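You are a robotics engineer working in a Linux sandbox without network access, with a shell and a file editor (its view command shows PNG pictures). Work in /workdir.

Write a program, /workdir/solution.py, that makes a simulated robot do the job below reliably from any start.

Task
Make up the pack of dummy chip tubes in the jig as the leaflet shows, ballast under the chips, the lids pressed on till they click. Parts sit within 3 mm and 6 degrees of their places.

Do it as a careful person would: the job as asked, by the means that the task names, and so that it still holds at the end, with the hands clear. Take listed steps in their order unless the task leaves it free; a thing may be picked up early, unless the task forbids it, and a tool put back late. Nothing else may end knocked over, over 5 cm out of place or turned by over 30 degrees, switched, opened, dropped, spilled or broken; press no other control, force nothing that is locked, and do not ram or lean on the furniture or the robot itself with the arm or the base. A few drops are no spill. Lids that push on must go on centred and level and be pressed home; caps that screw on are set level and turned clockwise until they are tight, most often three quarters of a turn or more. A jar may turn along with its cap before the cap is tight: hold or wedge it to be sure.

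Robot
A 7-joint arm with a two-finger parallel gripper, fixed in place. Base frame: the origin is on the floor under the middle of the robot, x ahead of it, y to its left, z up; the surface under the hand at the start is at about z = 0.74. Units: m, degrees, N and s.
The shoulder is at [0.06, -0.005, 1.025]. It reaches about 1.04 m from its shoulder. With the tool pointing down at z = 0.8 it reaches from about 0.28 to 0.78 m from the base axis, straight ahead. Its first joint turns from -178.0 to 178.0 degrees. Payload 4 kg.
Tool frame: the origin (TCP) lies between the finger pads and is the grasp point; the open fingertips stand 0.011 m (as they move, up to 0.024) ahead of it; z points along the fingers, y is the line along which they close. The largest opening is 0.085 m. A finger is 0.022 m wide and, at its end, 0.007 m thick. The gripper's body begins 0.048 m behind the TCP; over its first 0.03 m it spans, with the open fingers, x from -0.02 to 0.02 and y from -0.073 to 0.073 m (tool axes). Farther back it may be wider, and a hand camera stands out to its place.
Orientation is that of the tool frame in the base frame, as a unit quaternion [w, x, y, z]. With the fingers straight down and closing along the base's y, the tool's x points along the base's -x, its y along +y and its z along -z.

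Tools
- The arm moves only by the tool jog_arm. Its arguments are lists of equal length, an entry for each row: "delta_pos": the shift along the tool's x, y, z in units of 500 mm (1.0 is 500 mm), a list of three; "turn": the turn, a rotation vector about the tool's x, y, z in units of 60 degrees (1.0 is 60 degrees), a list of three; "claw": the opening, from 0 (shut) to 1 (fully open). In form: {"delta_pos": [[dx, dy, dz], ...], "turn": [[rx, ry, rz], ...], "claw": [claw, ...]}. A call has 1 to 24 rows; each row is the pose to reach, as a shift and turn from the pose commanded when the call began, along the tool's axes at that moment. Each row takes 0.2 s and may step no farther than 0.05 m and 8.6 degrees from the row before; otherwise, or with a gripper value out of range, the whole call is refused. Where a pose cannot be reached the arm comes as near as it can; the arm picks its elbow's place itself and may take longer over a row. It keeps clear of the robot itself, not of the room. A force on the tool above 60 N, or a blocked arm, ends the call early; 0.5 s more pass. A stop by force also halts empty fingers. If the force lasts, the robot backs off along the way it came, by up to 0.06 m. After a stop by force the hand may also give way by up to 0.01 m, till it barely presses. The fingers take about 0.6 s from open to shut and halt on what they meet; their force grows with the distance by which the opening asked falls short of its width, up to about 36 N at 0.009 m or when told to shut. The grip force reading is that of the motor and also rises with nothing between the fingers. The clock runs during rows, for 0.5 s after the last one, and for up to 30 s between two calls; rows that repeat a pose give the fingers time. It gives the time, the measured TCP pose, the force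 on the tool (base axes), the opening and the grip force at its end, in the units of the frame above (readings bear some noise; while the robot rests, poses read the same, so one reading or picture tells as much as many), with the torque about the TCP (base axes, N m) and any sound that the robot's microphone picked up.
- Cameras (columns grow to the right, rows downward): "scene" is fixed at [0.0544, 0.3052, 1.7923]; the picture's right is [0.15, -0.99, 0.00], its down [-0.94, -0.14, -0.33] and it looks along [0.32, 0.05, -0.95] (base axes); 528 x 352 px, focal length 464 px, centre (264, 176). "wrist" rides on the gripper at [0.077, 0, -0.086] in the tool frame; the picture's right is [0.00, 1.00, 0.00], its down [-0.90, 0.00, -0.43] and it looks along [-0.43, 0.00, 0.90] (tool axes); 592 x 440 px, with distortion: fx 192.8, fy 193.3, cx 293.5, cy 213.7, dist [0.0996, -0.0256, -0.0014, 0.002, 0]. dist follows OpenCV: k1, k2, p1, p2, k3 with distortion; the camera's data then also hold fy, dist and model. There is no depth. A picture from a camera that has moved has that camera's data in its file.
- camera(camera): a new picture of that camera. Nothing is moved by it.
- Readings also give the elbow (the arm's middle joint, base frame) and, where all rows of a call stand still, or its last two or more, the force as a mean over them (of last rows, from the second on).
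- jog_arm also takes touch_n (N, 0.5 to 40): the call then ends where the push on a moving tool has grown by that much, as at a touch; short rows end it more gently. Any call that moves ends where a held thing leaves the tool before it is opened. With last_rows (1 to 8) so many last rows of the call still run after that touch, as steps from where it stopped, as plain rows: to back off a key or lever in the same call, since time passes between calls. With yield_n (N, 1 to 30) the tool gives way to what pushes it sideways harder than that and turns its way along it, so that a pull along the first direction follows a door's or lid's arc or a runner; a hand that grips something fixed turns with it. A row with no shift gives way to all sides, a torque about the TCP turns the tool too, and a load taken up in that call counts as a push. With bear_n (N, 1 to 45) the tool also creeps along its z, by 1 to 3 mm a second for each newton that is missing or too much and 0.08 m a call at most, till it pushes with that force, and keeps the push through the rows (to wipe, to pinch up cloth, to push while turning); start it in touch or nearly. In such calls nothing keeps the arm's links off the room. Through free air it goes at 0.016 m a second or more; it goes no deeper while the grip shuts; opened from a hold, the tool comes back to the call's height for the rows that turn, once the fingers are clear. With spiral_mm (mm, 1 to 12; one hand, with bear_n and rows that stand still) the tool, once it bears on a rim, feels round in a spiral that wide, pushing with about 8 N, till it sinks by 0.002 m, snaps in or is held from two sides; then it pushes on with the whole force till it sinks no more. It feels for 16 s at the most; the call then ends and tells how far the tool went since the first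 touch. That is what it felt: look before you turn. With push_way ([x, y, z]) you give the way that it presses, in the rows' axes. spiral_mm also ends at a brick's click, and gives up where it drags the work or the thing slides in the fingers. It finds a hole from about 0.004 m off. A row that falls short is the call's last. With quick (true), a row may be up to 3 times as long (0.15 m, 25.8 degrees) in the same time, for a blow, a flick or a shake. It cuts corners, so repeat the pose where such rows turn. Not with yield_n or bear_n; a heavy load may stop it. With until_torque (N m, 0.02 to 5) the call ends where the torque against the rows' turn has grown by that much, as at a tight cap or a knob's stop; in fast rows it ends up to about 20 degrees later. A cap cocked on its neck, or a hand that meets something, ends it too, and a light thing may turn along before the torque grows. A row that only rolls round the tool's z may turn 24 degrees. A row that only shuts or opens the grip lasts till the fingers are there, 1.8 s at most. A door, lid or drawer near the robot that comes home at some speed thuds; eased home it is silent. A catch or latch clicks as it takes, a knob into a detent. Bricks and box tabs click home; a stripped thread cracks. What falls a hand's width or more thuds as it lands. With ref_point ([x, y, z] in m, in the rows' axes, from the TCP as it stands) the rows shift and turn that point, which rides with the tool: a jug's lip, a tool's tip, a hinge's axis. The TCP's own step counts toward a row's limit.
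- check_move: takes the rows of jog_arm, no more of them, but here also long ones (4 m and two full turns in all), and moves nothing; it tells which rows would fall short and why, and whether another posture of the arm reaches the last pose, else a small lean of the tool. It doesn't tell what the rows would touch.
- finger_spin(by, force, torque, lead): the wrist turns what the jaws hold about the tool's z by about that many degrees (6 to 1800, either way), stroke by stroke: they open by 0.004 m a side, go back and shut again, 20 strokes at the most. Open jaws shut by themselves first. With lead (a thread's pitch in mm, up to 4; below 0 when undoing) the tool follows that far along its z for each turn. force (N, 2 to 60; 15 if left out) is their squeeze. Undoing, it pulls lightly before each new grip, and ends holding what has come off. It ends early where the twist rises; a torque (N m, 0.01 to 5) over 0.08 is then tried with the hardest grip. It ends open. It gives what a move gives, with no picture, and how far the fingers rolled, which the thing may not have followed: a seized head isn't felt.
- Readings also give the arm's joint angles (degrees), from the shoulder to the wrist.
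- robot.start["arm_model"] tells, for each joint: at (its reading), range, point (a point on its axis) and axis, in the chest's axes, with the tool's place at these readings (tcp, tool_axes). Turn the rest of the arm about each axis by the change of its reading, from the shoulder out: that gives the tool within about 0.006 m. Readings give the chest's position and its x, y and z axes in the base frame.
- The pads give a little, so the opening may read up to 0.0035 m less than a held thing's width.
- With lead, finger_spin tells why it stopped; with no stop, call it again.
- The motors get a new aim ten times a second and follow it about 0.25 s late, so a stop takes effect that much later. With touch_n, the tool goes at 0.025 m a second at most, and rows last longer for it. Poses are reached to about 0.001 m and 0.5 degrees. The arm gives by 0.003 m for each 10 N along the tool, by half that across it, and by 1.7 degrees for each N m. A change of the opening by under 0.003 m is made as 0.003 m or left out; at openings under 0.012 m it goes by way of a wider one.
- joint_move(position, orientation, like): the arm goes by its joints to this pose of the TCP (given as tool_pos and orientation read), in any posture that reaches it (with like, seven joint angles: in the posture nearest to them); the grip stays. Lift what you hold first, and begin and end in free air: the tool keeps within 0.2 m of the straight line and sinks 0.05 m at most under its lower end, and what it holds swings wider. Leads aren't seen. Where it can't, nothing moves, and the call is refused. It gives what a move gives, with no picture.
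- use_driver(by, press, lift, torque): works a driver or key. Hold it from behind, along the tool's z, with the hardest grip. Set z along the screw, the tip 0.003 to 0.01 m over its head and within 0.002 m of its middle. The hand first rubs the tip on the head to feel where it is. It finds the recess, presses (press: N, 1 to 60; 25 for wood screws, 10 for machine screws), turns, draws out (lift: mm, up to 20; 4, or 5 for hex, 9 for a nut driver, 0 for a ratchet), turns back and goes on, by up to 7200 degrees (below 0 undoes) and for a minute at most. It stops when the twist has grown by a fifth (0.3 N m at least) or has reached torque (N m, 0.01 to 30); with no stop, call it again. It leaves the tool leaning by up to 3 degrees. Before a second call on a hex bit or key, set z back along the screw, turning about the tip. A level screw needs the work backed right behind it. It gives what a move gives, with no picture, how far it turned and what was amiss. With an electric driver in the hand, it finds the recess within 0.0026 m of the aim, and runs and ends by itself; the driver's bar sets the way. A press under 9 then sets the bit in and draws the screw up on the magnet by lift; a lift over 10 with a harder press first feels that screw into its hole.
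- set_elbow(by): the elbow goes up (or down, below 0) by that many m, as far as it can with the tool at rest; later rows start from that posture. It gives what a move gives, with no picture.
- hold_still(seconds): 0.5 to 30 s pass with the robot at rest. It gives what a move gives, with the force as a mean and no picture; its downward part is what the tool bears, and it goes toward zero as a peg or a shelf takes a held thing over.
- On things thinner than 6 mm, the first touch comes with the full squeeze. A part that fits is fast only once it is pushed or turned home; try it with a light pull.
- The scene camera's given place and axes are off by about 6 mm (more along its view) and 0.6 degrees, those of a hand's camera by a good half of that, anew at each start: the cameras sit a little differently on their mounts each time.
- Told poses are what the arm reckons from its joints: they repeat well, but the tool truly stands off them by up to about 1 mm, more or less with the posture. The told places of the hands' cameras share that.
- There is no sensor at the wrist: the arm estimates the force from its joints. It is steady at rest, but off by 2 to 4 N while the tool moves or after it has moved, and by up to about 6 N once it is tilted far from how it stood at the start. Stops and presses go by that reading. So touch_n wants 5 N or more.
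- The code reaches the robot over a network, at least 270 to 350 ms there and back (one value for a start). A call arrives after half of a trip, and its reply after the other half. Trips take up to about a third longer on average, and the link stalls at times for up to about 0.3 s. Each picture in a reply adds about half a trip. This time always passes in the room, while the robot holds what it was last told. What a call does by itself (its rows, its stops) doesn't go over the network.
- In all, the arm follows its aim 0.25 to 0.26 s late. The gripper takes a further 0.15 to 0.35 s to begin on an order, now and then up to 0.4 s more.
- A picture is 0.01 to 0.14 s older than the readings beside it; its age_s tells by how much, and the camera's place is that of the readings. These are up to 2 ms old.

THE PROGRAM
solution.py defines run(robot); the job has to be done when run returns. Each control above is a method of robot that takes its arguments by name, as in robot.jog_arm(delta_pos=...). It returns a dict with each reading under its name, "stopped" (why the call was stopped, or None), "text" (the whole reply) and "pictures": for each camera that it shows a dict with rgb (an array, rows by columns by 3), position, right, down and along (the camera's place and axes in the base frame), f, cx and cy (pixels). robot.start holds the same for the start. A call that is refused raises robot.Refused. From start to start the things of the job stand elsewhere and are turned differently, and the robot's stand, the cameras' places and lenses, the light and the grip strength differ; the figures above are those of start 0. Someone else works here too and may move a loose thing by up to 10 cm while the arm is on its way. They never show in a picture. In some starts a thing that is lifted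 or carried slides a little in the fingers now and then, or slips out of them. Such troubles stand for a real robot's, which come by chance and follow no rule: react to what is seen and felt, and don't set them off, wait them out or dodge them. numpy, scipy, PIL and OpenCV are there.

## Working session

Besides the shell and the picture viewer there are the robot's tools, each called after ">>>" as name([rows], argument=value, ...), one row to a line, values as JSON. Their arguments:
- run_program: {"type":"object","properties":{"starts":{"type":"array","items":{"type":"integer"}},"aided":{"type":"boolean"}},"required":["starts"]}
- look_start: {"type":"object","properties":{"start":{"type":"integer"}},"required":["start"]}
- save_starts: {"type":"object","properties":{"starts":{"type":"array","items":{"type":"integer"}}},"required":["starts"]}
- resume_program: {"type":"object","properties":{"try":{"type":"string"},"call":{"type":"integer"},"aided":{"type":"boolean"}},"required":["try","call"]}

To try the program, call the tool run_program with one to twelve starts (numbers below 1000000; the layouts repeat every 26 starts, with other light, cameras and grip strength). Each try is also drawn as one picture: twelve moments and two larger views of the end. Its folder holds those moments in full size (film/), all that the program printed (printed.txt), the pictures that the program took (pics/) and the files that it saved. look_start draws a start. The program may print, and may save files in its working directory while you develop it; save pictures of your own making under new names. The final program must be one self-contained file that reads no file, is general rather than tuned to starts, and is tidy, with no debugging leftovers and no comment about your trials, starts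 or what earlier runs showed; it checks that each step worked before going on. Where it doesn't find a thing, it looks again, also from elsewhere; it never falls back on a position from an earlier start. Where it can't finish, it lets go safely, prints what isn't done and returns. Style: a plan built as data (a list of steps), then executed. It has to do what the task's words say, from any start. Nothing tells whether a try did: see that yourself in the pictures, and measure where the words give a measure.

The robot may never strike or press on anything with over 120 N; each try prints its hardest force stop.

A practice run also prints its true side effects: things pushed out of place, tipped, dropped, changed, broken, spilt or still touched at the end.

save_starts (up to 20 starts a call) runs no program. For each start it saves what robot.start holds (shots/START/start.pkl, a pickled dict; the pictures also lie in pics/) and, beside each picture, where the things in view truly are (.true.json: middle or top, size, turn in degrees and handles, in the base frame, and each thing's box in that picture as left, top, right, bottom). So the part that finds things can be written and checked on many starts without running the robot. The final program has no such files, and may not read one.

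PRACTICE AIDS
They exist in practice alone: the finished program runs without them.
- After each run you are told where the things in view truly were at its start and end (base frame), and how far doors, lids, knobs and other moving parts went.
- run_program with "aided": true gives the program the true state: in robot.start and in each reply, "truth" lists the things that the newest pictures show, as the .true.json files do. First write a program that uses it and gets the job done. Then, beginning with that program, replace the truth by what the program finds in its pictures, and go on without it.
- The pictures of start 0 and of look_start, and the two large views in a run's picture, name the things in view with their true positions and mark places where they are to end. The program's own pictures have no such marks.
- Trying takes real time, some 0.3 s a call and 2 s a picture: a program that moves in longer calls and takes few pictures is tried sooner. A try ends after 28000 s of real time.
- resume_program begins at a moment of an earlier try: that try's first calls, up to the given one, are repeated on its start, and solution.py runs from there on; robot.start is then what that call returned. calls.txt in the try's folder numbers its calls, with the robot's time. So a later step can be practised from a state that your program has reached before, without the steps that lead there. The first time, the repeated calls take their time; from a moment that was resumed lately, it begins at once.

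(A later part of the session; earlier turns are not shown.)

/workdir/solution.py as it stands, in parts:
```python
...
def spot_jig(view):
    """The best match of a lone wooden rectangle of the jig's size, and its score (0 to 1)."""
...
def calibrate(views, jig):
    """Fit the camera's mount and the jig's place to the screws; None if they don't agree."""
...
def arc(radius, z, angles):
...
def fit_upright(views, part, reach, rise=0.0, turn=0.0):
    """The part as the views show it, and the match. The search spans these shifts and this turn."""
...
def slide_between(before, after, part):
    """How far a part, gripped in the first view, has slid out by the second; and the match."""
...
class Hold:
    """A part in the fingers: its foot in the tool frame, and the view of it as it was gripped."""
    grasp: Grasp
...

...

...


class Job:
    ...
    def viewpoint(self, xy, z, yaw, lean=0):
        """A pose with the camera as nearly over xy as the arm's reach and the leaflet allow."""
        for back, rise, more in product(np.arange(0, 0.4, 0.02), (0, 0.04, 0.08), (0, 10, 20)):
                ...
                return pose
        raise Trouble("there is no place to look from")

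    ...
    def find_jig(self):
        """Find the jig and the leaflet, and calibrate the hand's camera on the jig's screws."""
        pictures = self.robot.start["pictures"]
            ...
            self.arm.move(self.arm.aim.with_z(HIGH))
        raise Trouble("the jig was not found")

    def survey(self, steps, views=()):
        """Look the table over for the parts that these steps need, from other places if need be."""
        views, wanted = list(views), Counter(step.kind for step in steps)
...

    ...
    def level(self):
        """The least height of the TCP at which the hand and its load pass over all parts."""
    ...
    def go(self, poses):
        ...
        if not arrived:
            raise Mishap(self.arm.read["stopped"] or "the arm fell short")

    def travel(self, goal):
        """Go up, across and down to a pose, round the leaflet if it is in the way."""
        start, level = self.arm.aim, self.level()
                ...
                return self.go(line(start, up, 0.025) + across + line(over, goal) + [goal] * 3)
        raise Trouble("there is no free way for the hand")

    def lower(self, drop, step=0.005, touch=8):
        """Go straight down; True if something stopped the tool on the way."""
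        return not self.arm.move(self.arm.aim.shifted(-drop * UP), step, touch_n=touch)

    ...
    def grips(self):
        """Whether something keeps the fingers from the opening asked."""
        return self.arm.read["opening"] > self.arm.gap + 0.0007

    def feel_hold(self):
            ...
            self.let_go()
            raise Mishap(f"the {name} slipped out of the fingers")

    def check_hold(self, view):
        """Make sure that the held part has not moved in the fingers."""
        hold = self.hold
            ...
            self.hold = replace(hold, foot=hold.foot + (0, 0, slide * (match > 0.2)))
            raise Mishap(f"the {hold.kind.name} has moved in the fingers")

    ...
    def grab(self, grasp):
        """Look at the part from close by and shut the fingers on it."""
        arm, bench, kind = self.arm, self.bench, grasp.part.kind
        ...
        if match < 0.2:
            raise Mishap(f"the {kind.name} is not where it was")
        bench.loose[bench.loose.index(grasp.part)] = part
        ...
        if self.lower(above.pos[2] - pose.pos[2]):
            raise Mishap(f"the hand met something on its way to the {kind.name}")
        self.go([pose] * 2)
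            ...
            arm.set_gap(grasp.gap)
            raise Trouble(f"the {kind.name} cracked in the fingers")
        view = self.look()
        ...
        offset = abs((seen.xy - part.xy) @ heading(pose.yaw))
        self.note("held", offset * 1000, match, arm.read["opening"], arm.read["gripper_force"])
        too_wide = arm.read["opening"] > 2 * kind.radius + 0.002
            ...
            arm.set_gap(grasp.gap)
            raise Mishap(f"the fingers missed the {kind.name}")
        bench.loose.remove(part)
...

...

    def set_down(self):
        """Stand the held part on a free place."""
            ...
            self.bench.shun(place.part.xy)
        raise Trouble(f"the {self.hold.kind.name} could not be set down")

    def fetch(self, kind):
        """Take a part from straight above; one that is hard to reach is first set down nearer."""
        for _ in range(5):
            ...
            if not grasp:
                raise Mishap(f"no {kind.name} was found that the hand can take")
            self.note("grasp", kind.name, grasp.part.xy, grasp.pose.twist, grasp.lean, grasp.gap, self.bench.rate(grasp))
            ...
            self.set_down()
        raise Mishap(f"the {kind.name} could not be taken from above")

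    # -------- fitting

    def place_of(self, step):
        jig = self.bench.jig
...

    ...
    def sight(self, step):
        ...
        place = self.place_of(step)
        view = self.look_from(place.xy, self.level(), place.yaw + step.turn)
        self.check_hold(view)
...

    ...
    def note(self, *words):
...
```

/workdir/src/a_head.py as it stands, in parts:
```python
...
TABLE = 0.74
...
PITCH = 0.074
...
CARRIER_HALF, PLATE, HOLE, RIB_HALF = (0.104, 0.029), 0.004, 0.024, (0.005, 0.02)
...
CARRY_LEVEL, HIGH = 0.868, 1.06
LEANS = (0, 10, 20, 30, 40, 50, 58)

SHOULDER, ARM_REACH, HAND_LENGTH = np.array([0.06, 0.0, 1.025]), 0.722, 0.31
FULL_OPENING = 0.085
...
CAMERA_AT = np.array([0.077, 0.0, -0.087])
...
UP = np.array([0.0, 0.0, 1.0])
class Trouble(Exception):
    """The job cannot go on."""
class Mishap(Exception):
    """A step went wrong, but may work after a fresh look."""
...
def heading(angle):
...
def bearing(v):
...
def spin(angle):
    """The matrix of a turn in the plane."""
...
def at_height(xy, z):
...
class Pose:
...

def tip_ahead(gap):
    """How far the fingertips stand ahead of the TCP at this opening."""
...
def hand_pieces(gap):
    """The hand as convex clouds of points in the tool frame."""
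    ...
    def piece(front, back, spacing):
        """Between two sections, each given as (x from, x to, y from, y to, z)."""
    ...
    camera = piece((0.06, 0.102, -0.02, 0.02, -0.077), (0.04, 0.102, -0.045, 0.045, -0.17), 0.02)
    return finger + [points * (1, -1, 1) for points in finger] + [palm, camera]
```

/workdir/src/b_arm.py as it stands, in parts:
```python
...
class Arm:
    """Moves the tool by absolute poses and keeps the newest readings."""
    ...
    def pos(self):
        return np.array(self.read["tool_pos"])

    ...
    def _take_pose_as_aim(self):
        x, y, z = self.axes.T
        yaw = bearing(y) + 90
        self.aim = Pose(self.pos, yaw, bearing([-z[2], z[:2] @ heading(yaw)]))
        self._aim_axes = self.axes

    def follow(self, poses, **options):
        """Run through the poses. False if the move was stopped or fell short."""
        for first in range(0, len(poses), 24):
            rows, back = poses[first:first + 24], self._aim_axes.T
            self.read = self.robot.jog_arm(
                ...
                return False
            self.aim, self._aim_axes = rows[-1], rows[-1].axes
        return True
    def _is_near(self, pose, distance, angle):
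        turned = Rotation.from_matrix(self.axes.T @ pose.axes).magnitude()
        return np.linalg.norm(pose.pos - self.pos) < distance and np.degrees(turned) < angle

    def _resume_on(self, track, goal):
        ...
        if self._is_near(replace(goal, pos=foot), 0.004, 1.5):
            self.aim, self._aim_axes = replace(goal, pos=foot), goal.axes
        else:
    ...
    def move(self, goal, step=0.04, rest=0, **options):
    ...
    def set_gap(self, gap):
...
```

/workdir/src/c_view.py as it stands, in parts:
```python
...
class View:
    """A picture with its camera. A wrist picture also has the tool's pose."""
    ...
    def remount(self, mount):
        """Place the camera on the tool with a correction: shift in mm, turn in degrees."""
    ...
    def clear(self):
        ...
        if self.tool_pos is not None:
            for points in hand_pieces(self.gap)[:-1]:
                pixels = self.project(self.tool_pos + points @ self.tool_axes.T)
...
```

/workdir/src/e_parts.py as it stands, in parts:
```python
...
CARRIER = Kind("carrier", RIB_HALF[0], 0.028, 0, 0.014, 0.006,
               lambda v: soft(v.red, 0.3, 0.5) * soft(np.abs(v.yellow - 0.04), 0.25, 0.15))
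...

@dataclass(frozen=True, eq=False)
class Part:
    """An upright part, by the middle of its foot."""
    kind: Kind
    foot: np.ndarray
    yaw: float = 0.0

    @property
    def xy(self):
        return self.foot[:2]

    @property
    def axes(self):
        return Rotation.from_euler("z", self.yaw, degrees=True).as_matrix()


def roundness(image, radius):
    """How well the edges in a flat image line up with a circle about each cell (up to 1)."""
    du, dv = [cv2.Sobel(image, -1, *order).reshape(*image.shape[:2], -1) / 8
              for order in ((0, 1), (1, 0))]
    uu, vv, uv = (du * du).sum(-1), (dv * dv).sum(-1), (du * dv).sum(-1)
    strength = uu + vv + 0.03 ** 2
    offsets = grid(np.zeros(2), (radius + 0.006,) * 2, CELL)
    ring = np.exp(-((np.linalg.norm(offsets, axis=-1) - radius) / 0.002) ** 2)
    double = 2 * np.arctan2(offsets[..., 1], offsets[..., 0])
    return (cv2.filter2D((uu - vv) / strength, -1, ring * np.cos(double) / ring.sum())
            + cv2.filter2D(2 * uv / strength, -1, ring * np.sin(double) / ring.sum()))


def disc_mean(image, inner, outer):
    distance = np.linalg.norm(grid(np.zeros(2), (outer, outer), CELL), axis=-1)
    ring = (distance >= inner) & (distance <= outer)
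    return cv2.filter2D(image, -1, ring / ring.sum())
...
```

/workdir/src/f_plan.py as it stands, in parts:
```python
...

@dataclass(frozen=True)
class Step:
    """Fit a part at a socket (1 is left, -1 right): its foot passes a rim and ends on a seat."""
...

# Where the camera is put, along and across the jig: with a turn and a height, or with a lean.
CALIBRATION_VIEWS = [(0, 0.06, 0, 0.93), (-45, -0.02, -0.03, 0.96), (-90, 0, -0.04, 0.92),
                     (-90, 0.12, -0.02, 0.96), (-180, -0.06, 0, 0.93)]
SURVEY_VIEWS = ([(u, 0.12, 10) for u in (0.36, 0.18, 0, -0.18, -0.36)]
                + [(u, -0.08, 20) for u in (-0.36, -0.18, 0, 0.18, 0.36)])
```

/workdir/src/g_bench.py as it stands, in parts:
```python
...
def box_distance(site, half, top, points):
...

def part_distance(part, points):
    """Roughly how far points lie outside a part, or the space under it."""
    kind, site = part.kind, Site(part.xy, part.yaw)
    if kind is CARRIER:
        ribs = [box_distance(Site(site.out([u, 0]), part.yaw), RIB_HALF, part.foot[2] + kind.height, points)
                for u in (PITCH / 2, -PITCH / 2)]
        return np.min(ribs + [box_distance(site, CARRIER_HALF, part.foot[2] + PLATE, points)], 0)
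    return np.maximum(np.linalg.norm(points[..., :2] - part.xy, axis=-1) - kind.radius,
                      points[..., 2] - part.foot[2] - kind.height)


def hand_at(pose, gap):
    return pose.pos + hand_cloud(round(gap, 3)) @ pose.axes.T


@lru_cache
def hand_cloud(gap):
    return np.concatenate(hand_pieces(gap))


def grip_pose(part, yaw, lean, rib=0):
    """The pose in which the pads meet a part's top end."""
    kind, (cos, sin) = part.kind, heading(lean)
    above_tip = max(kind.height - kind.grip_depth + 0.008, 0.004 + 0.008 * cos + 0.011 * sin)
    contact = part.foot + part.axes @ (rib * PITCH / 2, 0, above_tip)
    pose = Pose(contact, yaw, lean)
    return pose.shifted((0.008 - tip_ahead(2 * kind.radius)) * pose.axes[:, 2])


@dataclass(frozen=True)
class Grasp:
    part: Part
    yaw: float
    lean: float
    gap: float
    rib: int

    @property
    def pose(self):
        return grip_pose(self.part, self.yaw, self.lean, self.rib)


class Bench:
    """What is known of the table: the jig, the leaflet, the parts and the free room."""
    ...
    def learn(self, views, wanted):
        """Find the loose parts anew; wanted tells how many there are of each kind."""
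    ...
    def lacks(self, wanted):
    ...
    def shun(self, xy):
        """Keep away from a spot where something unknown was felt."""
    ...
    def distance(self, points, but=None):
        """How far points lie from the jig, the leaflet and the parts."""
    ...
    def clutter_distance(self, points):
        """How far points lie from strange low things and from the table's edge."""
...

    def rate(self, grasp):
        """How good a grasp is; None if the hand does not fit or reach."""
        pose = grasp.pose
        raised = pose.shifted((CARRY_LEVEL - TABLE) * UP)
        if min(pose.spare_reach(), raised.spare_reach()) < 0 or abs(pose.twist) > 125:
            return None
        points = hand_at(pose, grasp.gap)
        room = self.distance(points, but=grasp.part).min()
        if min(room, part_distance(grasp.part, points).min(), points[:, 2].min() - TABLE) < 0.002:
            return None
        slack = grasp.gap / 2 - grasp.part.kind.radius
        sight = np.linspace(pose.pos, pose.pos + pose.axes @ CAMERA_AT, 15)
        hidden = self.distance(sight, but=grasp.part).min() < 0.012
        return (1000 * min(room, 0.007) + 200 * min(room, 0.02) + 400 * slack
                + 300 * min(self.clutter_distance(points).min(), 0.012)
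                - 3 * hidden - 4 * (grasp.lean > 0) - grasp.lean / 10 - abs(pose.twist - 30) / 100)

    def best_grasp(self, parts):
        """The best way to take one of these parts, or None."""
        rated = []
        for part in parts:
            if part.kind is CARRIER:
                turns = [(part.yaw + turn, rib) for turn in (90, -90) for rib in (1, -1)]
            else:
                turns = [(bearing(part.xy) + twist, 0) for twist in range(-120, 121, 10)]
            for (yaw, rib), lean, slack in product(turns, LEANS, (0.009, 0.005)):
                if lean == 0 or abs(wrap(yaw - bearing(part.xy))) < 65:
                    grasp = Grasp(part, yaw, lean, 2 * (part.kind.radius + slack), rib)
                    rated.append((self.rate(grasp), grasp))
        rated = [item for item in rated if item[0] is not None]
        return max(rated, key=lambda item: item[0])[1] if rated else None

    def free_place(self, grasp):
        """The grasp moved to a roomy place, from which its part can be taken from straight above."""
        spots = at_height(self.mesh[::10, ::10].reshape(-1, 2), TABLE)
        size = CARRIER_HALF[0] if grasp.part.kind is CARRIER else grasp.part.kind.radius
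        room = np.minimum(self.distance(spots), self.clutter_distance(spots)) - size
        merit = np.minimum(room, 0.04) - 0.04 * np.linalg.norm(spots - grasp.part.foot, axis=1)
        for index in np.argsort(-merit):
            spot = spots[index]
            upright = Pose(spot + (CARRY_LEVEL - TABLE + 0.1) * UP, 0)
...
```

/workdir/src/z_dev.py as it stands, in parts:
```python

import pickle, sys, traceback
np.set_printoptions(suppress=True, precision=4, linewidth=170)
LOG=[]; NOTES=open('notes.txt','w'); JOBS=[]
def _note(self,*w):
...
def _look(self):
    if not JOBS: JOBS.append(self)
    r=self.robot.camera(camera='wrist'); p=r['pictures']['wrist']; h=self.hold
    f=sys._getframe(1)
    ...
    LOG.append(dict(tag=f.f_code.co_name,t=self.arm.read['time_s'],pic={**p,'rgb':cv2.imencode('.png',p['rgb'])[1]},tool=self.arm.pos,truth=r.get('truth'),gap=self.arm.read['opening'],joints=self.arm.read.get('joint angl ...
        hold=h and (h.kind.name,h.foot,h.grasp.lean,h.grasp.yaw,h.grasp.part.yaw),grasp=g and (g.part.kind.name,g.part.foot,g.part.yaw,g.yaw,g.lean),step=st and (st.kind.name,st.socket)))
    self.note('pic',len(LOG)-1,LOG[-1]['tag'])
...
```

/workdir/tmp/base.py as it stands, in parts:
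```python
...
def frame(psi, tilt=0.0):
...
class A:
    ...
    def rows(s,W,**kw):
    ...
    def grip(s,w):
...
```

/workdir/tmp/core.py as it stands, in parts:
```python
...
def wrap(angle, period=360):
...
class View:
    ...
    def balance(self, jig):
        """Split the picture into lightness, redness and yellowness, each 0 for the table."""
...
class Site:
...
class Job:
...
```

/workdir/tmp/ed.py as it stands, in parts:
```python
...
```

View /workdir/tmp/a.png

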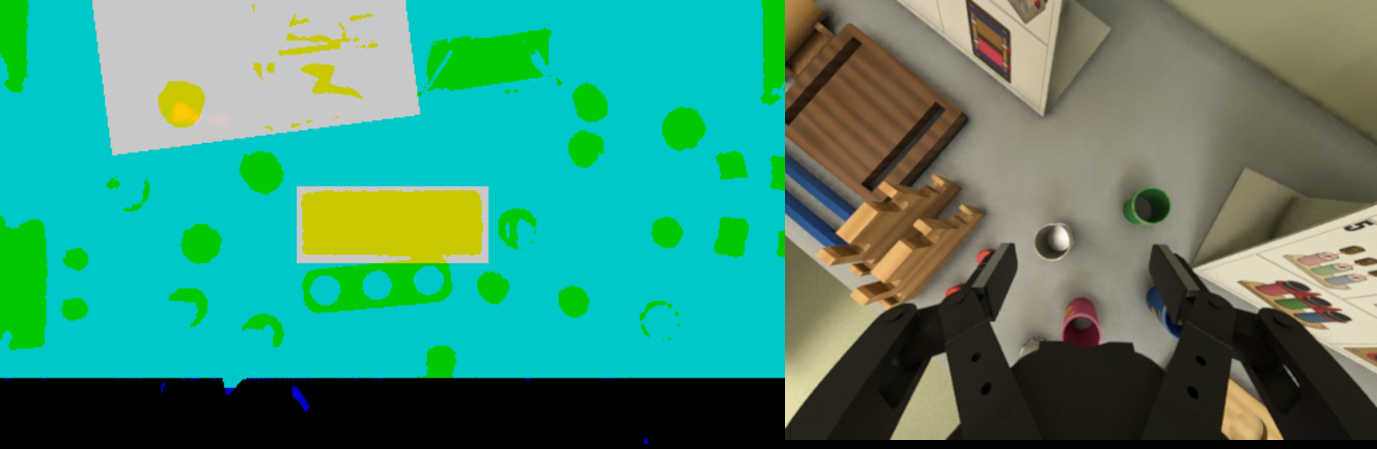

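```bash
cd /workdir/tmp; cat > t_sheet.py <<'EOF'
from t_hold import *
import os
def true_sheet(d):
    for e in d['log']:
        for t in e['truth'] or []:
            if 'tube pack leaflet' in t['name']: return t
RUNS=sorted(os.path.basename(r) for r in glob.glob('/workdir/runs/019_*')+glob.glob('/workdir/runs/018_*')+glob.glob('/workdir/runs/011_*')+glob.glob('/workdir/runs/010_*'))
if __name__=='__main__':
  for run in RUNS:
    try: d,jig=loadfull(run)
    except Exception as e: continue
    t=true_sheet(d); s=Site(*d['sheet'])
    print(run, 'err',s.local(np.array(t['centre'][:2])),round(wrap(t['yaw']-s.yaw,180),1),' true in jig',jig.local(np.array(t['centre'][:2])),round(wrap(t['yaw']-jig.yaw,180),1),t['size'])
EOF
python3 t_sheet.py; python3 - <<'EOF'
import sys; sys.path.insert(0,'/workdir/tmp')
from t_hold import *
L=loadfull('019_start19')[0]['log']
ims=[cv2.resize(L[i]['rgb'][:,:,::-1],None,fx=0.75,fy=0.75,interpolation=cv2.INTER_AREA) for i in (0,1,2,3,4,5,8,12,13)]
cv2.imwrite('/workdir/tmp/a.png',np.vstack([np.hstack(ims[i:i+3]) for i in (0,3,6)]))
EOF
```

```text
010_start0 err [ 0.009 -0.093] -1.0  true in jig [ 0.007 -0.232] -1.0 [0.42, 0.193, 0.265]Traceback (most recent call last):
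  File "/workdir/tmp/t_sheet.py", line 13, in <module>
    print(run, 'err',s.local(np.array(t['centre'][:2])),round(wrap(t['yaw']-s.yaw,180),1),' true in jig',jig.local(np.array(t['centre'][:2])),round(wrap(t['yaw']-jig.yaw,180),1),t['size'])
                                      ~^^^^^^^^^^
TypeError: 'NoneType' object is not subscriptable
```

View /workdir/tmp/a.png

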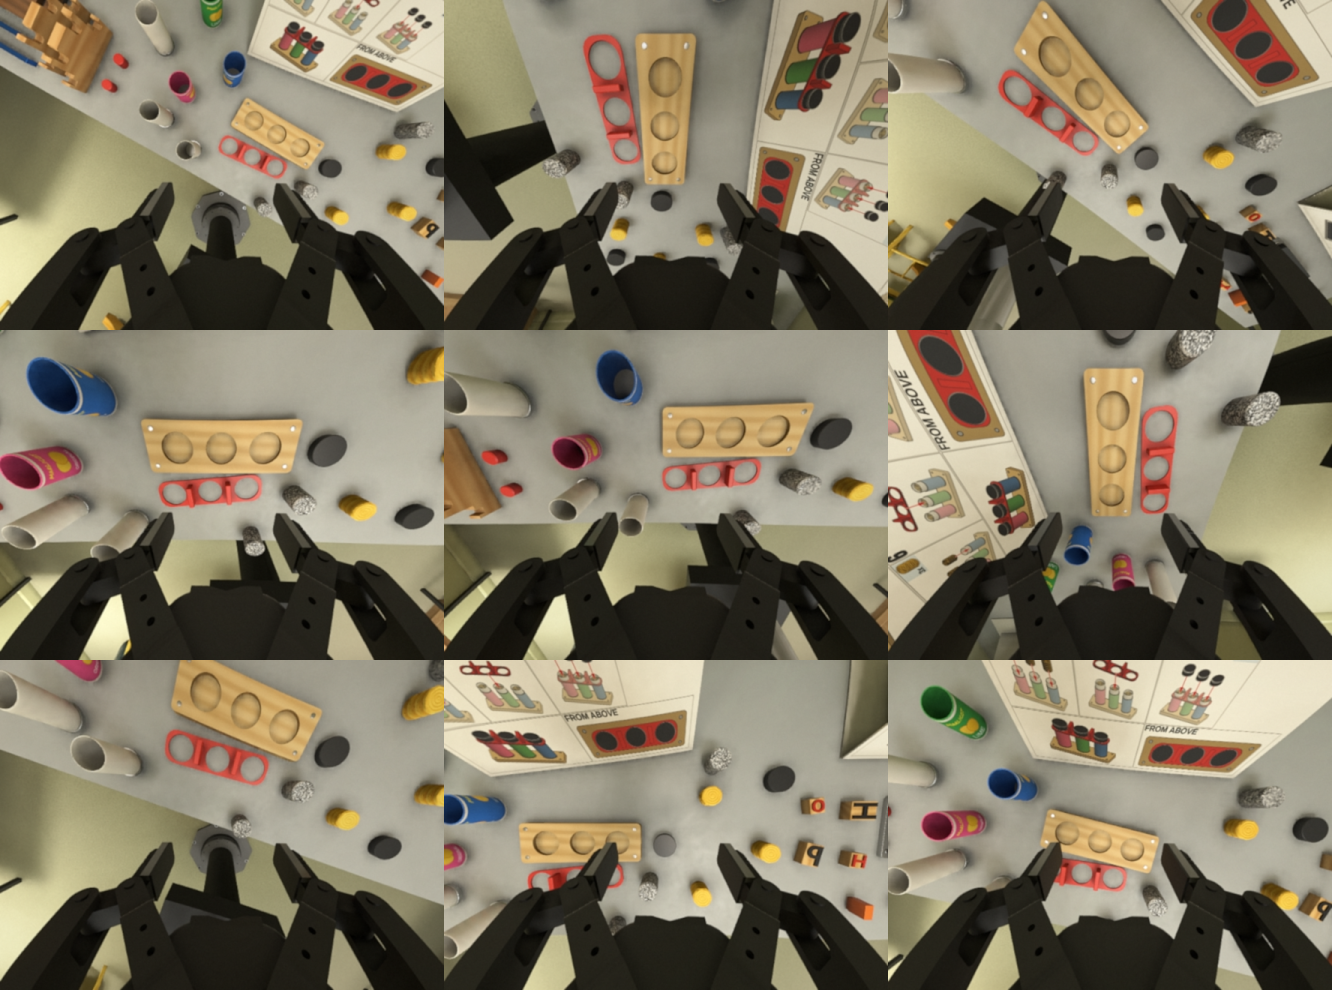

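```bash
cd /workdir/tmp; cat > t_sheet.py <<'EOF'
from t_hold import *
import os
def true_sheet(d,run):
    s=int(run.split('start')[1])%26
    T=[t for e in d['log'] for t in e['truth'] or []]
    for k in (s,s+26):
        for f in glob.glob(f'/workdir/shots/{k}/pics/*.true.json'): T+=json.load(open(f))['things']
    for t in T:
        if 'tube pack leaflet' in t['name']: return t
RUNS=sorted(os.path.basename(r) for r in glob.glob('/workdir/runs/019_*')+glob.glob('/workdir/runs/018_*')+glob.glob('/workdir/runs/011_*')+glob.glob('/workdir/runs/010_*'))
if __name__=='__main__':
  for run in RUNS:
    try: d,jig=loadfull(run)
    except Exception as e: continue
    t=true_sheet(d,run); s=Site(*d['sheet'])
    s2=spot_sheet([d['log'][i]['view'].balance(jig) for i in (1,2,3,4,5,12,13,14)],jig)
    if not t: print(run,'no truth',s.local(s2.xy),s2.yaw-s.yaw); continue
    c=np.array(t['centre'][:2])
    print(run, 'err',s.local(c),round(wrap(t['yaw']-s.yaw,180),1),'new',s2.local(c),round(wrap(t['yaw']-s2.yaw,180),1),' true in jig',jig.local(c),round(wrap(t['yaw']-jig.yaw,180),1),t['size'])
EOF
python3 t_sheet.py
```

```text
010_start0 err [ 0.009 -0.093] -1.0 new [-0.003 -0.093] -1.0  true in jig [ 0.007 -0.232] -1.0 [0.42, 0.193, 0.265]
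010_start3 no truth [0.003 0.003] 0.0
011_start1 no truth [-0.201  0.   ] 0.0
011_start2 err [ 0.007 -0.093] -0.5 new [ 0.004 -0.093] -0.5  true in jig [-0.041 -0.271] -5.0 [0.42, 0.193, 0.265]
011_start4 no truth [-0.     0.003] 0.0
011_start6 no truth [-0.     0.001] 1.5
011_start8 err [ 0.005 -0.094] -0.5 new [ 0.002 -0.094] -0.5  true in jig [ 0.016 -0.268] 4.0 [0.42, 0.193, 0.265]
011_start9 err [ 0.004 -0.094] 0.0 new [ 0.001 -0.094] 0.0  true in jig [ 0.014 -0.26 ] -9.0 [0.42, 0.193, 0.265]
018_start4 no truth [0. 0.] 0.0
018_start9 err [ 0.004 -0.094] -0.0 new [ 0.001 -0.094] -0.0  true in jig [ 0.014 -0.26 ] -9.0 [0.42, 0.193, 0.265]
019_start10 no truth [0.009 0.003] 0.0
019_start11 no truth [0.003 0.003] 0.0
019_start12 no truth [0. 0.] 0.0
019_start13 err [ 0.002 -0.095] -0.0 new [ 0.002 -0.095] -0.0  true in jig [ 0.    -0.249] -0.0 [0.42, 0.193, 0.265]
019_start14 no truth [ 0.003 -0.002] 1.5
019_start15 no truth [0. 0.] 0.0
019_start16 err [-0.004 -0.091] 1.0 new [-0.001 -0.092] -0.5  true in jig [-0.068 -0.265] 7.0 [0.42, 0.193, 0.265]
019_start17 err [ 0.001 -0.093] 1.5 new [-0.004 -0.095] 0.0  true in jig [ 0.056 -0.259] 9.0 [0.42, 0.193, 0.265]
019_start18 no truth [0.006 0.002] 1.5
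019_start19 no truth [-0.213 -0.   ] 0.0
019_start5 no truth [0.003 0.   ] 0.0
019_start7 err [ 0.007 -0.094] 1.1 new [ 0.004 -0.094] 1.1  true in jig [-0.029 -0.27 ] -4.9 [0.42, 0.193, 0.265]
```

```bash
cd /workdir/tmp && python3 - <<'EOF'
from ed import *
between('a_head.py','@dataclass(frozen=True)\nclass Pose','def tip_ahead','''def turned(order, *angles):
    return Rotation.from_euler(order, angles, degrees=True).as_matrix()


@dataclass(frozen=True)
class Pose:
    """A pose of the tool. Its camera side faces yaw; lean swings the fingers that way, roll aside."""
    pos: np.ndarray
    yaw: float
    lean: float = 0.0
    roll: float = 0.0

    @classmethod
    def of(cls, pos, axes):
        x, y, z = axes.T
        return cls(pos, bearing(x), bearing([np.hypot(*x[:2]), x[2]]), bearing([-z[2], -y[2]]))

    @cached_property
    def axes(self):
        return turned("ZYX", self.yaw, -self.lean, 180 + self.roll)

    @property
    def twist(self):
        """Roughly the angle of the last joint."""
        return wrap(self.yaw - bearing(self.pos))

    def shifted(self, by):
        return replace(self, pos=self.pos + by)

    def with_z(self, z):
        return replace(self, pos=at_height(self.pos[:2], z))

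    def in_reach(self, spare=0.0):
        wrist = self.pos - HAND_LENGTH * self.axes[:, 2]
        return ARM_REACH[0] < np.linalg.norm(wrist - SHOULDER) < ARM_REACH[1] - spare


def line(a, b, step=0.04):
    """Poses from a (left out) to b, straight and without winding the wrist past its end."""
    turns = np.array([wrap(bearing(b.pos) - bearing(a.pos)) + b.twist - a.twist,
                      b.lean - a.lean, b.roll - a.roll])
    most = np.hypot(abs(turns[0]) + abs(turns[2]), turns[1])
    count = max(np.linalg.norm(b.pos - a.pos) / step, most / 8, 1)
    return [Pose(a.pos + t * (b.pos - a.pos), *((a.yaw, a.lean, a.roll) + t * turns))
            for t in np.linspace(0, 1, int(np.ceil(count)) + 1)[1:]]


''')
sub('a_head.py','np.array([0.06, 0.0, 1.025]), 0.722, 0.31','np.array([0.06, 0.0, 1.025]), (0.27, 0.722), 0.31')
sub('a_head.py','''    return finger + [points * (1, -1, 1) for points in finger] + [palm, camera]''','''    wrist = piece((-0.04, 0.04, -0.04, 0.04, -0.16), (-0.045, 0.045, -0.045, 0.045, -0.35), 0.045)
    return finger + [points * (1, -1, 1) for points in finger] + [palm, camera, wrist]''')
sub('a_head.py','LEANS = (0, 10, 20, 30, 40, 50, 58)\n','LEAN_RANGE, MOST_ROLL = (-46, 59), 26\n')
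sub('c_view.py','hand_pieces(self.gap)[:-1]','hand_pieces(self.gap)[:-2]')
sub('b_arm.py','''        x, y, z = self.axes.T
        yaw = bearing(y) + 90
        self.aim = Pose(self.pos, yaw, bearing([-z[2], z[:2] @ heading(yaw)]))
        self._aim_axes = self.axes
''','''        self.aim = Pose.of(self.pos, self.axes)
''')
sub('b_arm.py','self._aim_axes.T','self.aim.axes.T')
sub('b_arm.py','self.aim, self._aim_axes = rows[-1], rows[-1].axes','self.aim = rows[-1]')
sub('b_arm.py','self.aim, self._aim_axes = replace(goal, pos=foot), goal.axes','self.aim = replace(goal, pos=foot)')
sub('b_arm.py','''        turned = Rotation.from_matrix(self.axes.T @ pose.axes).magnitude()
        return np.linalg.norm(pose.pos - self.pos) < distance and np.degrees(turned) < angle''','''        turn = Rotation.from_matrix(self.axes.T @ pose.axes).magnitude()
        return np.linalg.norm(pose.pos - self.pos) < distance and np.degrees(turn) < angle''')
between('e_parts.py','@dataclass(frozen=True, eq=False)\nclass Part','def roundness','''@dataclass(frozen=True, eq=False)
class Part:
    """A part, by the middle of its foot. Its top is tilted from the upright toward yaw."""
    kind: Kind
    foot: np.ndarray
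    yaw: float = 0.0
    tilt: float = 0.0

    @classmethod
    def about(cls, kind, middle, yaw, tilt):
        return cls(kind, middle - turned("ZY", yaw, tilt)[:, 2] * kind.height / 2, yaw, tilt)

    @cached_property
    def axes(self):
        return turned("ZY", self.yaw, self.tilt)

    @property
    def middle(self):
        return self.foot + self.axes[:, 2] * self.kind.height / 2

    @property
    def xy(self):
        return self.middle[:2]

    def out(self, local):
        return self.foot + np.asarray(local) @ self.axes.T

    def local(self, points):
        return (points - self.foot) @ self.axes


''')
between('g_bench.py','def part_distance','class Bench','''def part_distance(part, points):
    """Roughly how far points lie outside a part, or the space under it."""
    kind, site = part.kind, Site(part.xy, part.yaw)
    if kind is CARRIER:
        ribs = [box_distance(Site(site.out([u, 0]), part.yaw), RIB_HALF, part.foot[2] + kind.height, points)
                for u in (PITCH / 2, -PITCH / 2)]
        return np.min(ribs + [box_distance(site, CARRIER_HALF, part.foot[2] + PLATE, points)], 0)
    if part.tilt:
        length, height = np.abs(spin(part.tilt)) @ (kind.radius, kind.height / 2)
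        return box_distance(site, (length, kind.radius), part.middle[2] + height, points)
    return np.maximum(np.linalg.norm(points[..., :2] - part.xy, axis=-1) - kind.radius,
                      points[..., 2] - part.foot[2] - kind.height)


def hand_at(pose, gap):
    return pose.pos + hand_cloud(round(gap, 3)) @ pose.axes.T


@lru_cache
def hand_cloud(gap):
    return np.concatenate(hand_pieces(gap))


@dataclass(frozen=True)
class Grasp:
    """A way to grip a part; turn and lean are the tool's yaw and lean in the part's own frame."""
    part: Part
    turn: float
    lean: float
    gap: float
    rib: int = 0

    @cached_property
    def pose(self):
        kind, (cos, sin) = self.part.kind, heading(self.lean)
        high = max(kind.height - kind.grip_depth + 0.008, 0.004 + 0.008 * abs(cos) + 0.011 * abs(sin))
        contact = high if cos > 0.5 else kind.height - high if cos < -0.5 else kind.height / 2
        pose = Pose.of(self.part.out([self.rib * PITCH / 2, 0, contact]),
                       self.part.axes @ Pose(0, self.turn, self.lean).axes)
        return pose.shifted((0.008 - tip_ahead(2 * kind.radius)) * pose.axes[:, 2])

    @property
    def erects(self):
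        """Whether the part can be set down upright from this grip."""
        return LEAN_RANGE[0] < self.lean < LEAN_RANGE[1]

    @property
    def is_straight(self):
        """Whether it is a grip from straight above on a standing part, as fitting needs it."""
        return self.lean == 0 and self.part.tilt == 0


def grasps_on(part):
    """The grasps that are worth rating."""
    outward = bearing(part.xy)
    if part.tilt % 180:
        ways = [(turn + roll, wrap(lean + sign * part.tilt), 0) for turn, sign in ((0, 1), (180, -1))
                for roll in (0, 10, -10, 20, -20) for lean in (-42, -35, -20, 0, 15, 30, 48, 55)]
    elif part.tilt:
        ways = [(turn, lean - 180, 0) for turn in range(0, 360, 15) for lean in (48, 55)]
    else:
        turns = [(turn, rib) for turn in (90, -90) for rib in (1, -1)] if part.kind is CARRIER else [
            (outward - part.yaw + twist, 0) for twist in range(-120, 121, 10)]
        ways = [(turn, lean, rib) for turn, rib in turns for lean in (0, 10, 20, 30, 40, 50, 58)
                if lean == 0 or abs(wrap(part.yaw + turn - outward)) < 65]
    slacks = (0.013, 0.009, 0.005) if part.tilt else (0.009, 0.005)
    return [Grasp(part, turn, lean, 2 * (part.kind.radius + slack), rib)
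            for turn, lean, rib in ways for slack in slacks]


''')
between('g_bench.py','    def rate(self',None,'''    def rate(self, grasp):
        """How good a grasp is; None if the hand does not fit or reach."""
        pose = grasp.pose
        raised = pose.shifted((CARRY_LEVEL - TABLE) * UP)
        if not (pose.in_reach() and raised.in_reach() and abs(pose.twist) < 125
                and LEAN_RANGE[0] < pose.lean < LEAN_RANGE[1] and abs(pose.roll) < MOST_ROLL):
            return None
        points = hand_at(pose, grasp.gap)
        room = self.distance(points, but=grasp.part).min()
        if min(room, part_distance(grasp.part, points).min(), points[:, 2].min() - TABLE) < 0.002:
            return None
        slack = grasp.gap / 2 - grasp.part.kind.radius
        sight = np.linspace(pose.pos, pose.pos + pose.axes @ CAMERA_AT, 15)
        hidden = self.distance(sight, but=grasp.part).min() < 0.012
        return (1000 * min(room, 0.007) + 200 * min(room, 0.02) + 400 * slack
                + 300 * min(self.clutter_distance(points).min(), 0.012)
                - 3 * hidden - 4 * (not grasp.is_straight) - 12 * (not grasp.erects)
                - abs(pose.lean) / 10 - abs(pose.roll) / 5 - abs(pose.twist - 30) / 100)

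    def best_grasp(self, parts):
        """The best way to take one of these parts, or None."""
        rated = [(self.rate(grasp), grasp) for part in parts for grasp in grasps_on(part)]
        rated = [item for item in rated if item[0] is not None]
        return max(rated, key=lambda item: item[0])[1] if rated else None

    def free_place(self, grasp):
        """The grasp moved to a roomy place: its part upright, or else lying ready to be stood up."""
        kind = grasp.part.kind
        spots = at_height(self.mesh[::10, ::10].reshape(-1, 2), TABLE)
        size = CARRIER_HALF[0] if kind is CARRIER else kind.radius if grasp.erects else kind.height / 2
        room = np.minimum(self.distance(spots), self.clutter_distance(spots)) - max(size, kind.radius)
        merit = np.minimum(room, 0.04) - 0.04 * np.linalg.norm(spots[:, :2] - grasp.part.xy, axis=1)
        for index in np.argsort(-merit):
            spot = spots[index]
            if room[index] < 0.012 or not Pose(spot + 0.23 * UP, 0).in_reach(0.005):
                continue
            for swing in sorted(range(-180, 180, 30), key=abs):
                yaw = bearing(spot) + grasp.pose.twist + swing
                if grasp.erects:
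                    moved = replace(grasp, part=Part(kind, spot, yaw - grasp.turn))
                else:
                    turn = 0 if grasp.lean > 0 else 180
                    lying = Part.about(kind, spot + kind.radius * UP, yaw - turn, 90)
                    moved = replace(grasp, part=lying, turn=turn)
                if (self.rate(moved) or 0) > (8 if grasp.erects else -4):
                    if grasp.erects or getattr(self.best_grasp([moved.part]), "erects", False):
                        return moved
        raise Trouble("there is no free place on the table")
''')
EOF
cat > /workdir/src/h_job.py <<'EOF'

# ---------------------------------------------------------------- the work

@dataclass(frozen=True)
class Hold:
    """A part in the fingers: its foot in the tool frame, and the view of it as it was gripped."""
    grasp: Grasp
    foot: np.ndarray
    view: View

    @property
    def kind(self):
        return self.grasp.part.kind

    @cached_property
    def rims(self):
        """Points round both ends of the part, in the tool frame."""
        ends = [arc(self.kind.radius, z, range(0, 360, 45)) for z in (0, self.kind.height)]
        return self.foot + np.concatenate(ends) @ Pose(0, 0, self.grasp.lean).axes

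    def pose_for(self, foot, yaw, lean=0):
        pose = Pose(foot, yaw, lean)
        return pose.shifted(-pose.axes @ self.foot)


class Job:
    def __init__(self, robot):
        self.robot, self.arm = robot, Arm(robot)
        self.mount, self.bench, self.hold = np.zeros(6), None, None

    # -------- looking

    def look(self):
        picture = self.robot.camera(camera="wrist")["pictures"]["wrist"]
        view = View(picture, self.arm.pos, self.arm.read["opening"], self.mount)
        return view.balance(self.bench.jig) if self.bench else view

    def viewpoint(self, xy, z, yaw, lean=0):
        """A pose with the camera as nearly over xy as the arm's reach and the leaflet allow."""
        for back, rise, more in product(np.arange(0, 0.4, 0.02), (0, 0.04, 0.08), (0, 10, 20)):
            pose = self.raised(Pose(at_height(xy - back * heading(bearing(xy)), z + rise), yaw, lean + more))
            pose = pose.shifted(-at_height((pose.axes @ CAMERA_AT)[:2], 0))
            if pose.in_reach() and self.is_free([pose]):
                return pose
        raise Trouble("there is no place to look from")

    def look_from(self, xy, z, yaw, lean=0):
        self.travel(self.viewpoint(xy, z, yaw, lean))
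        return self.look()

    def find_jig(self):
        """Find the jig and the leaflet, and calibrate the hand's camera on the jig's screws."""
        pictures = self.robot.start["pictures"]
        spotted = [spot_jig(View(pictures["scene"])),
                   spot_jig(View(pictures["wrist"], np.array(self.robot.start["tool_pos"])))]
        for turn in (30, 60, 0, -30, 90, -60):
            self.arm.move(Pose(at_height(0.55 * heading(turn), HIGH), turn, 20), rest=3)
            spotted.append(spot_jig(self.look()))
            score, jig = max(spotted, key=lambda item: item[0])
            if score < 0.65:
                continue
            views = []
            self.arm.move(Pose(at_height(jig.out([0, 0.1]), HIGH), jig.yaw - 90))
            for u, v, z, turn, lean in JIG_VIEWS:
                self.arm.move(self.viewpoint(jig.out([u, v]), z, jig.yaw + turn, lean), rest=3)
                views.append(self.look())
            result = calibrate(views, jig)
            if result:
                self.mount, jig = result
                for view in views:
                    view.remount(self.mount)
                self.bench = Bench(jig, spot_sheet([view.balance(jig) for view in views], jig))
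                return views
            spotted = []
            self.arm.move(self.arm.aim.with_z(HIGH))
        raise Trouble("the jig was not found")

    def survey(self, steps, views=()):
        """Look the table over for the parts that these steps need, from other places if need be."""
        views, wanted = list(views), Counter(step.kind for step in steps)
        for shift, turn in ((0, 0), (0.09, 50), (-0.09, -50)):
            for u, v, lean in SURVEY_VIEWS:
                xy = self.bench.jig.out([u + shift, v + shift / 2])
                views.append(self.look_from(xy, 0.96, bearing(xy) + turn, lean))
            self.bench.learn(views, wanted)
            self.note("survey", len(self.bench.loose), len(steps))
            if not self.bench.lacks(wanted):
                return
            views = views[-len(SURVEY_VIEWS):]

    # -------- moving

    def is_free(self, poses):
        if not self.bench:
            return True
        points = np.concatenate([hand_at(pose, self.arm.gap) for pose in poses])
        return self.bench.distance(points).min() > 0.005

    def raised(self, pose):
        """The pose, lifted if need be till the hand and its load pass over all parts."""
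        points = [hand_cloud(round(self.arm.gap, 3))] + ([self.hold.rims] if self.hold else [])
        return pose.with_z(max(pose.pos[2], CARRY_LEVEL - (np.concatenate(points) @ pose.axes[2]).min()))

    def go(self, poses):
        arrived = self.arm.follow(poses)
        self.feel_hold()
        if not arrived:
            raise Mishap(self.arm.read["stopped"] or "the arm fell short")

    def travel(self, goal):
        """Go up, across and down to a pose, round the leaflet if it is in the way."""
        start = self.arm.aim
        up, over = self.raised(start), self.raised(goal)
        for back, rise in product(np.arange(0, 0.3, 0.04), (0, 0.06)):
            stops = [up] + [pose.shifted(at_height(-back * heading(bearing(pose.pos)), rise))
                            for pose in (up, over) if back or rise] + [over]
            across = [self.raised(pose) for a, b in zip(stops, stops[1:]) for pose in line(a, b, 0.036)]
            if self.is_free(across):
                return self.go(line(start, up, 0.025) + across + line(over, goal) + [goal] * 3)
        raise Trouble("there is no free way for the hand")

    def lower(self, drop, step=0.005, touch=8):
        """Go straight down; True if something stopped the tool on the way."""
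        return not self.arm.move(self.arm.aim.shifted(-drop * UP), step, touch_n=touch)

    # -------- holding

    def grips(self):
        """Whether something keeps the fingers from the opening asked."""
        return self.arm.read["opening"] > self.arm.gap + 0.0007

    def feel_hold(self):
        if self.hold and not self.grips():
            name = self.hold.kind.name
            self.let_go()
            raise Mishap(f"the {name} slipped out of the fingers")

    def check_hold(self, view):
        """Make sure that the held part has not moved in the fingers."""
        hold = self.hold
        slide, match = slide_between(hold.view, view, hold.grasp.part)
        self.note("hold", slide * 1000, match)
        if match < 0.2 or abs(slide) > 0.002:
            self.hold = replace(hold, foot=hold.foot + (0, 0, slide * (match > 0.2)))
            raise Mishap(f"the {hold.kind.name} has moved in the fingers")

    def held_foot(self):
        return self.arm.pos + self.arm.axes @ self.hold.foot

    def grab(self, grasp):
        """Look at the part from close by and shut the fingers on it."""
        arm, bench, kind = self.arm, self.bench, grasp.part.kind
        arm.gap = grasp.gap
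        self.travel(self.raised(grasp.pose))
        part, match = fit_upright([self.look()], grasp.part, 0.008, turn=5 * (kind is CARRIER))
        self.note("see", kind.name, match, part.foot - grasp.part.foot)
        if match < 0.2:
            raise Mishap(f"the {kind.name} is not where it was")
        bench.loose[bench.loose.index(grasp.part)] = part
        grasp = replace(grasp, part=part)
        pose = grasp.pose
        above = pose.with_z(arm.aim.pos[2])
        self.go(line(arm.aim, above) + [above])
        if self.lower(above.pos[2] - pose.pos[2]):
            raise Mishap(f"the hand met something on its way to the {kind.name}")
        self.go([pose] * 2)
        arm.heard = ""
        arm.set_gap(2 * kind.radius - kind.squeeze)
        if "crack" in arm.heard:
            arm.set_gap(grasp.gap)
            raise Trouble(f"the {kind.name} cracked in the fingers")
        view = self.look()
        seen, match = fit_upright([view], part, 0.012)
        offset = abs((seen.xy - part.xy) @ heading(pose.yaw))
        self.note("held", offset * 1000, match, arm.read["opening"], arm.read["gripper_force"])
        too_wide = arm.read["opening"] > 2 * kind.radius + 0.002
        if not self.grips() or too_wide or (grasp.is_straight and match > 0.25 and offset > 0.005):
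            arm.set_gap(grasp.gap)
            raise Mishap(f"the fingers missed the {kind.name}")
        bench.loose.remove(part)
        foot = (part.foot - arm.pos) @ arm.axes
        foot[1] = ((part.foot - pose.pos) @ pose.axes)[1]
        self.hold = Hold(grasp, foot, view)

    def let_go(self):
        gap, self.hold = self.hold.grasp.gap, None
        self.arm.set_gap(gap)

    def set_down(self):
        """Put the held part on a free place."""
        for _ in range(4):
            place = self.bench.free_place(self.hold.grasp)
            self.note("set_down", place.part.xy, place.part.tilt, place.pose.twist, place.pose.lean, self.bench.rate(place))
            pose = self.hold.pose_for(place.part.foot, place.pose.yaw, place.pose.lean)
            self.travel(self.raised(pose))
            if not self.lower(self.arm.aim.pos[2] - pose.pos[2] - 0.02):
                self.lower(0.024, 0.003)
            self.feel_hold()
            if self.arm.pos[2] < pose.pos[2] + 0.013:
                self.let_go()
                return self.bench.loose.append(place.part)
            self.bench.shun(place.part.xy)
        raise Trouble(f"the {self.hold.kind.name} could not be set down")

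    def fetch(self, kind):
        """Take a part from straight above; one that is hard to reach is first set down nearer."""
        for _ in range(5):
            grasp = self.bench.best_grasp([part for part in self.bench.loose if part.kind is kind])
            if not grasp:
                raise Mishap(f"no {kind.name} was found that the hand can take")
            self.note("grasp", kind.name, grasp.part.xy, grasp.pose.twist, grasp.pose.lean, grasp.pose.roll, grasp.lean, grasp.gap, self.bench.rate(grasp))
            self.grab(grasp)
            if grasp.is_straight:
                return
            self.set_down()
        raise Mishap(f"the {kind.name} could not be taken from above")

EOF
python3 - <<'EOF'
s=open('/workdir/runs/019_start5/solution.py').read()
a=s.index('    # -------- fitting\n\n    def place_of'); b=s.index('\n\nimport pickle')
open('/workdir/src/h_job.py','a').write(s[a:b])
import sys; sys.path.insert(0,'/workdir/tmp')
from ed import *
sub('h_job.py','self.look_from(place.xy, self.level(), place.yaw + step.turn)','self.look_from(place.xy, TABLE, place.yaw + step.turn)')
between('f_plan.py','# Where the camera','SURVEY_VIEWS','''# Where the camera is put: along and across the jig, then height, turn and lean, or lean alone.
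JIG_VIEWS = [(0.12, 0.08, 1.0, -90, 35), (-0.12, 0.08, 1.0, -90, 35), (-0.06, 0, 0.93, -180, 0),
             (0.12, -0.02, 0.96, -90, 0), (0, -0.04, 0.92, -90, 0), (-0.02, -0.03, 0.96, -45, 0),
             (0.06, 0, 0.93, 0, 0)]
''')
sub('z_dev.py','h.grasp.yaw,h.grasp.part.yaw)','h.grasp.pose.yaw,h.grasp.part.yaw)')
sub('z_dev.py','g.part.yaw,g.yaw,g.lean)','g.part.yaw,g.pose.yaw,g.lean,g.part.tilt)')
EOF
cd /workdir; cat src/f_plan.py | tail -12; grep -n 'CALIBRATION_VIEWS\|for turn, u, v' tmp/src_old/*.py; sh mk.sh
```

```text
        + [Step(CARRIER, 0, TUBE_TOP, JIG_TOP + PINK.height, falls=True)]
        + [Step(LID, socket, TUBE_TOP, TUBE_TOP - 0.012) for socket in SOCKETS])

# Sideways shifts with which a part is offered to its place, in turn.
NUDGES = [(0, 0), (0.0012, 0), (-0.0012, 0), (0, 0.0012), (0, -0.0012)]

# Where the camera is put: along and across the jig, then height, turn and lean, or lean alone.
JIG_VIEWS = [(0.12, 0.08, 1.0, -90, 35), (-0.12, 0.08, 1.0, -90, 35), (-0.06, 0, 0.93, -180, 0),
             (0.12, -0.02, 0.96, -90, 0), (0, -0.04, 0.92, -90, 0), (-0.02, -0.03, 0.96, -45, 0),
             (0.06, 0, 0.93, 0, 0)]
SURVEY_VIEWS = ([(u, 0.12, 10) for u in (0.36, 0.18, 0, -0.18, -0.36)]
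                + [(u, -0.08, 20) for u in (-0.36, -0.18, 0, 0.18, 0.36)])
tmp/src_old/f_plan.py:23:CALIBRATION_VIEWS = [(0, 0.06, 0, 0.93), (-45, -0.02, -0.03, 0.96), (-90, 0, -0.04, 0.92),
tmp/src_old/h_job.py:54:            for turn, u, v, z in CALIBRATION_VIEWS:
1308 solution.py
```

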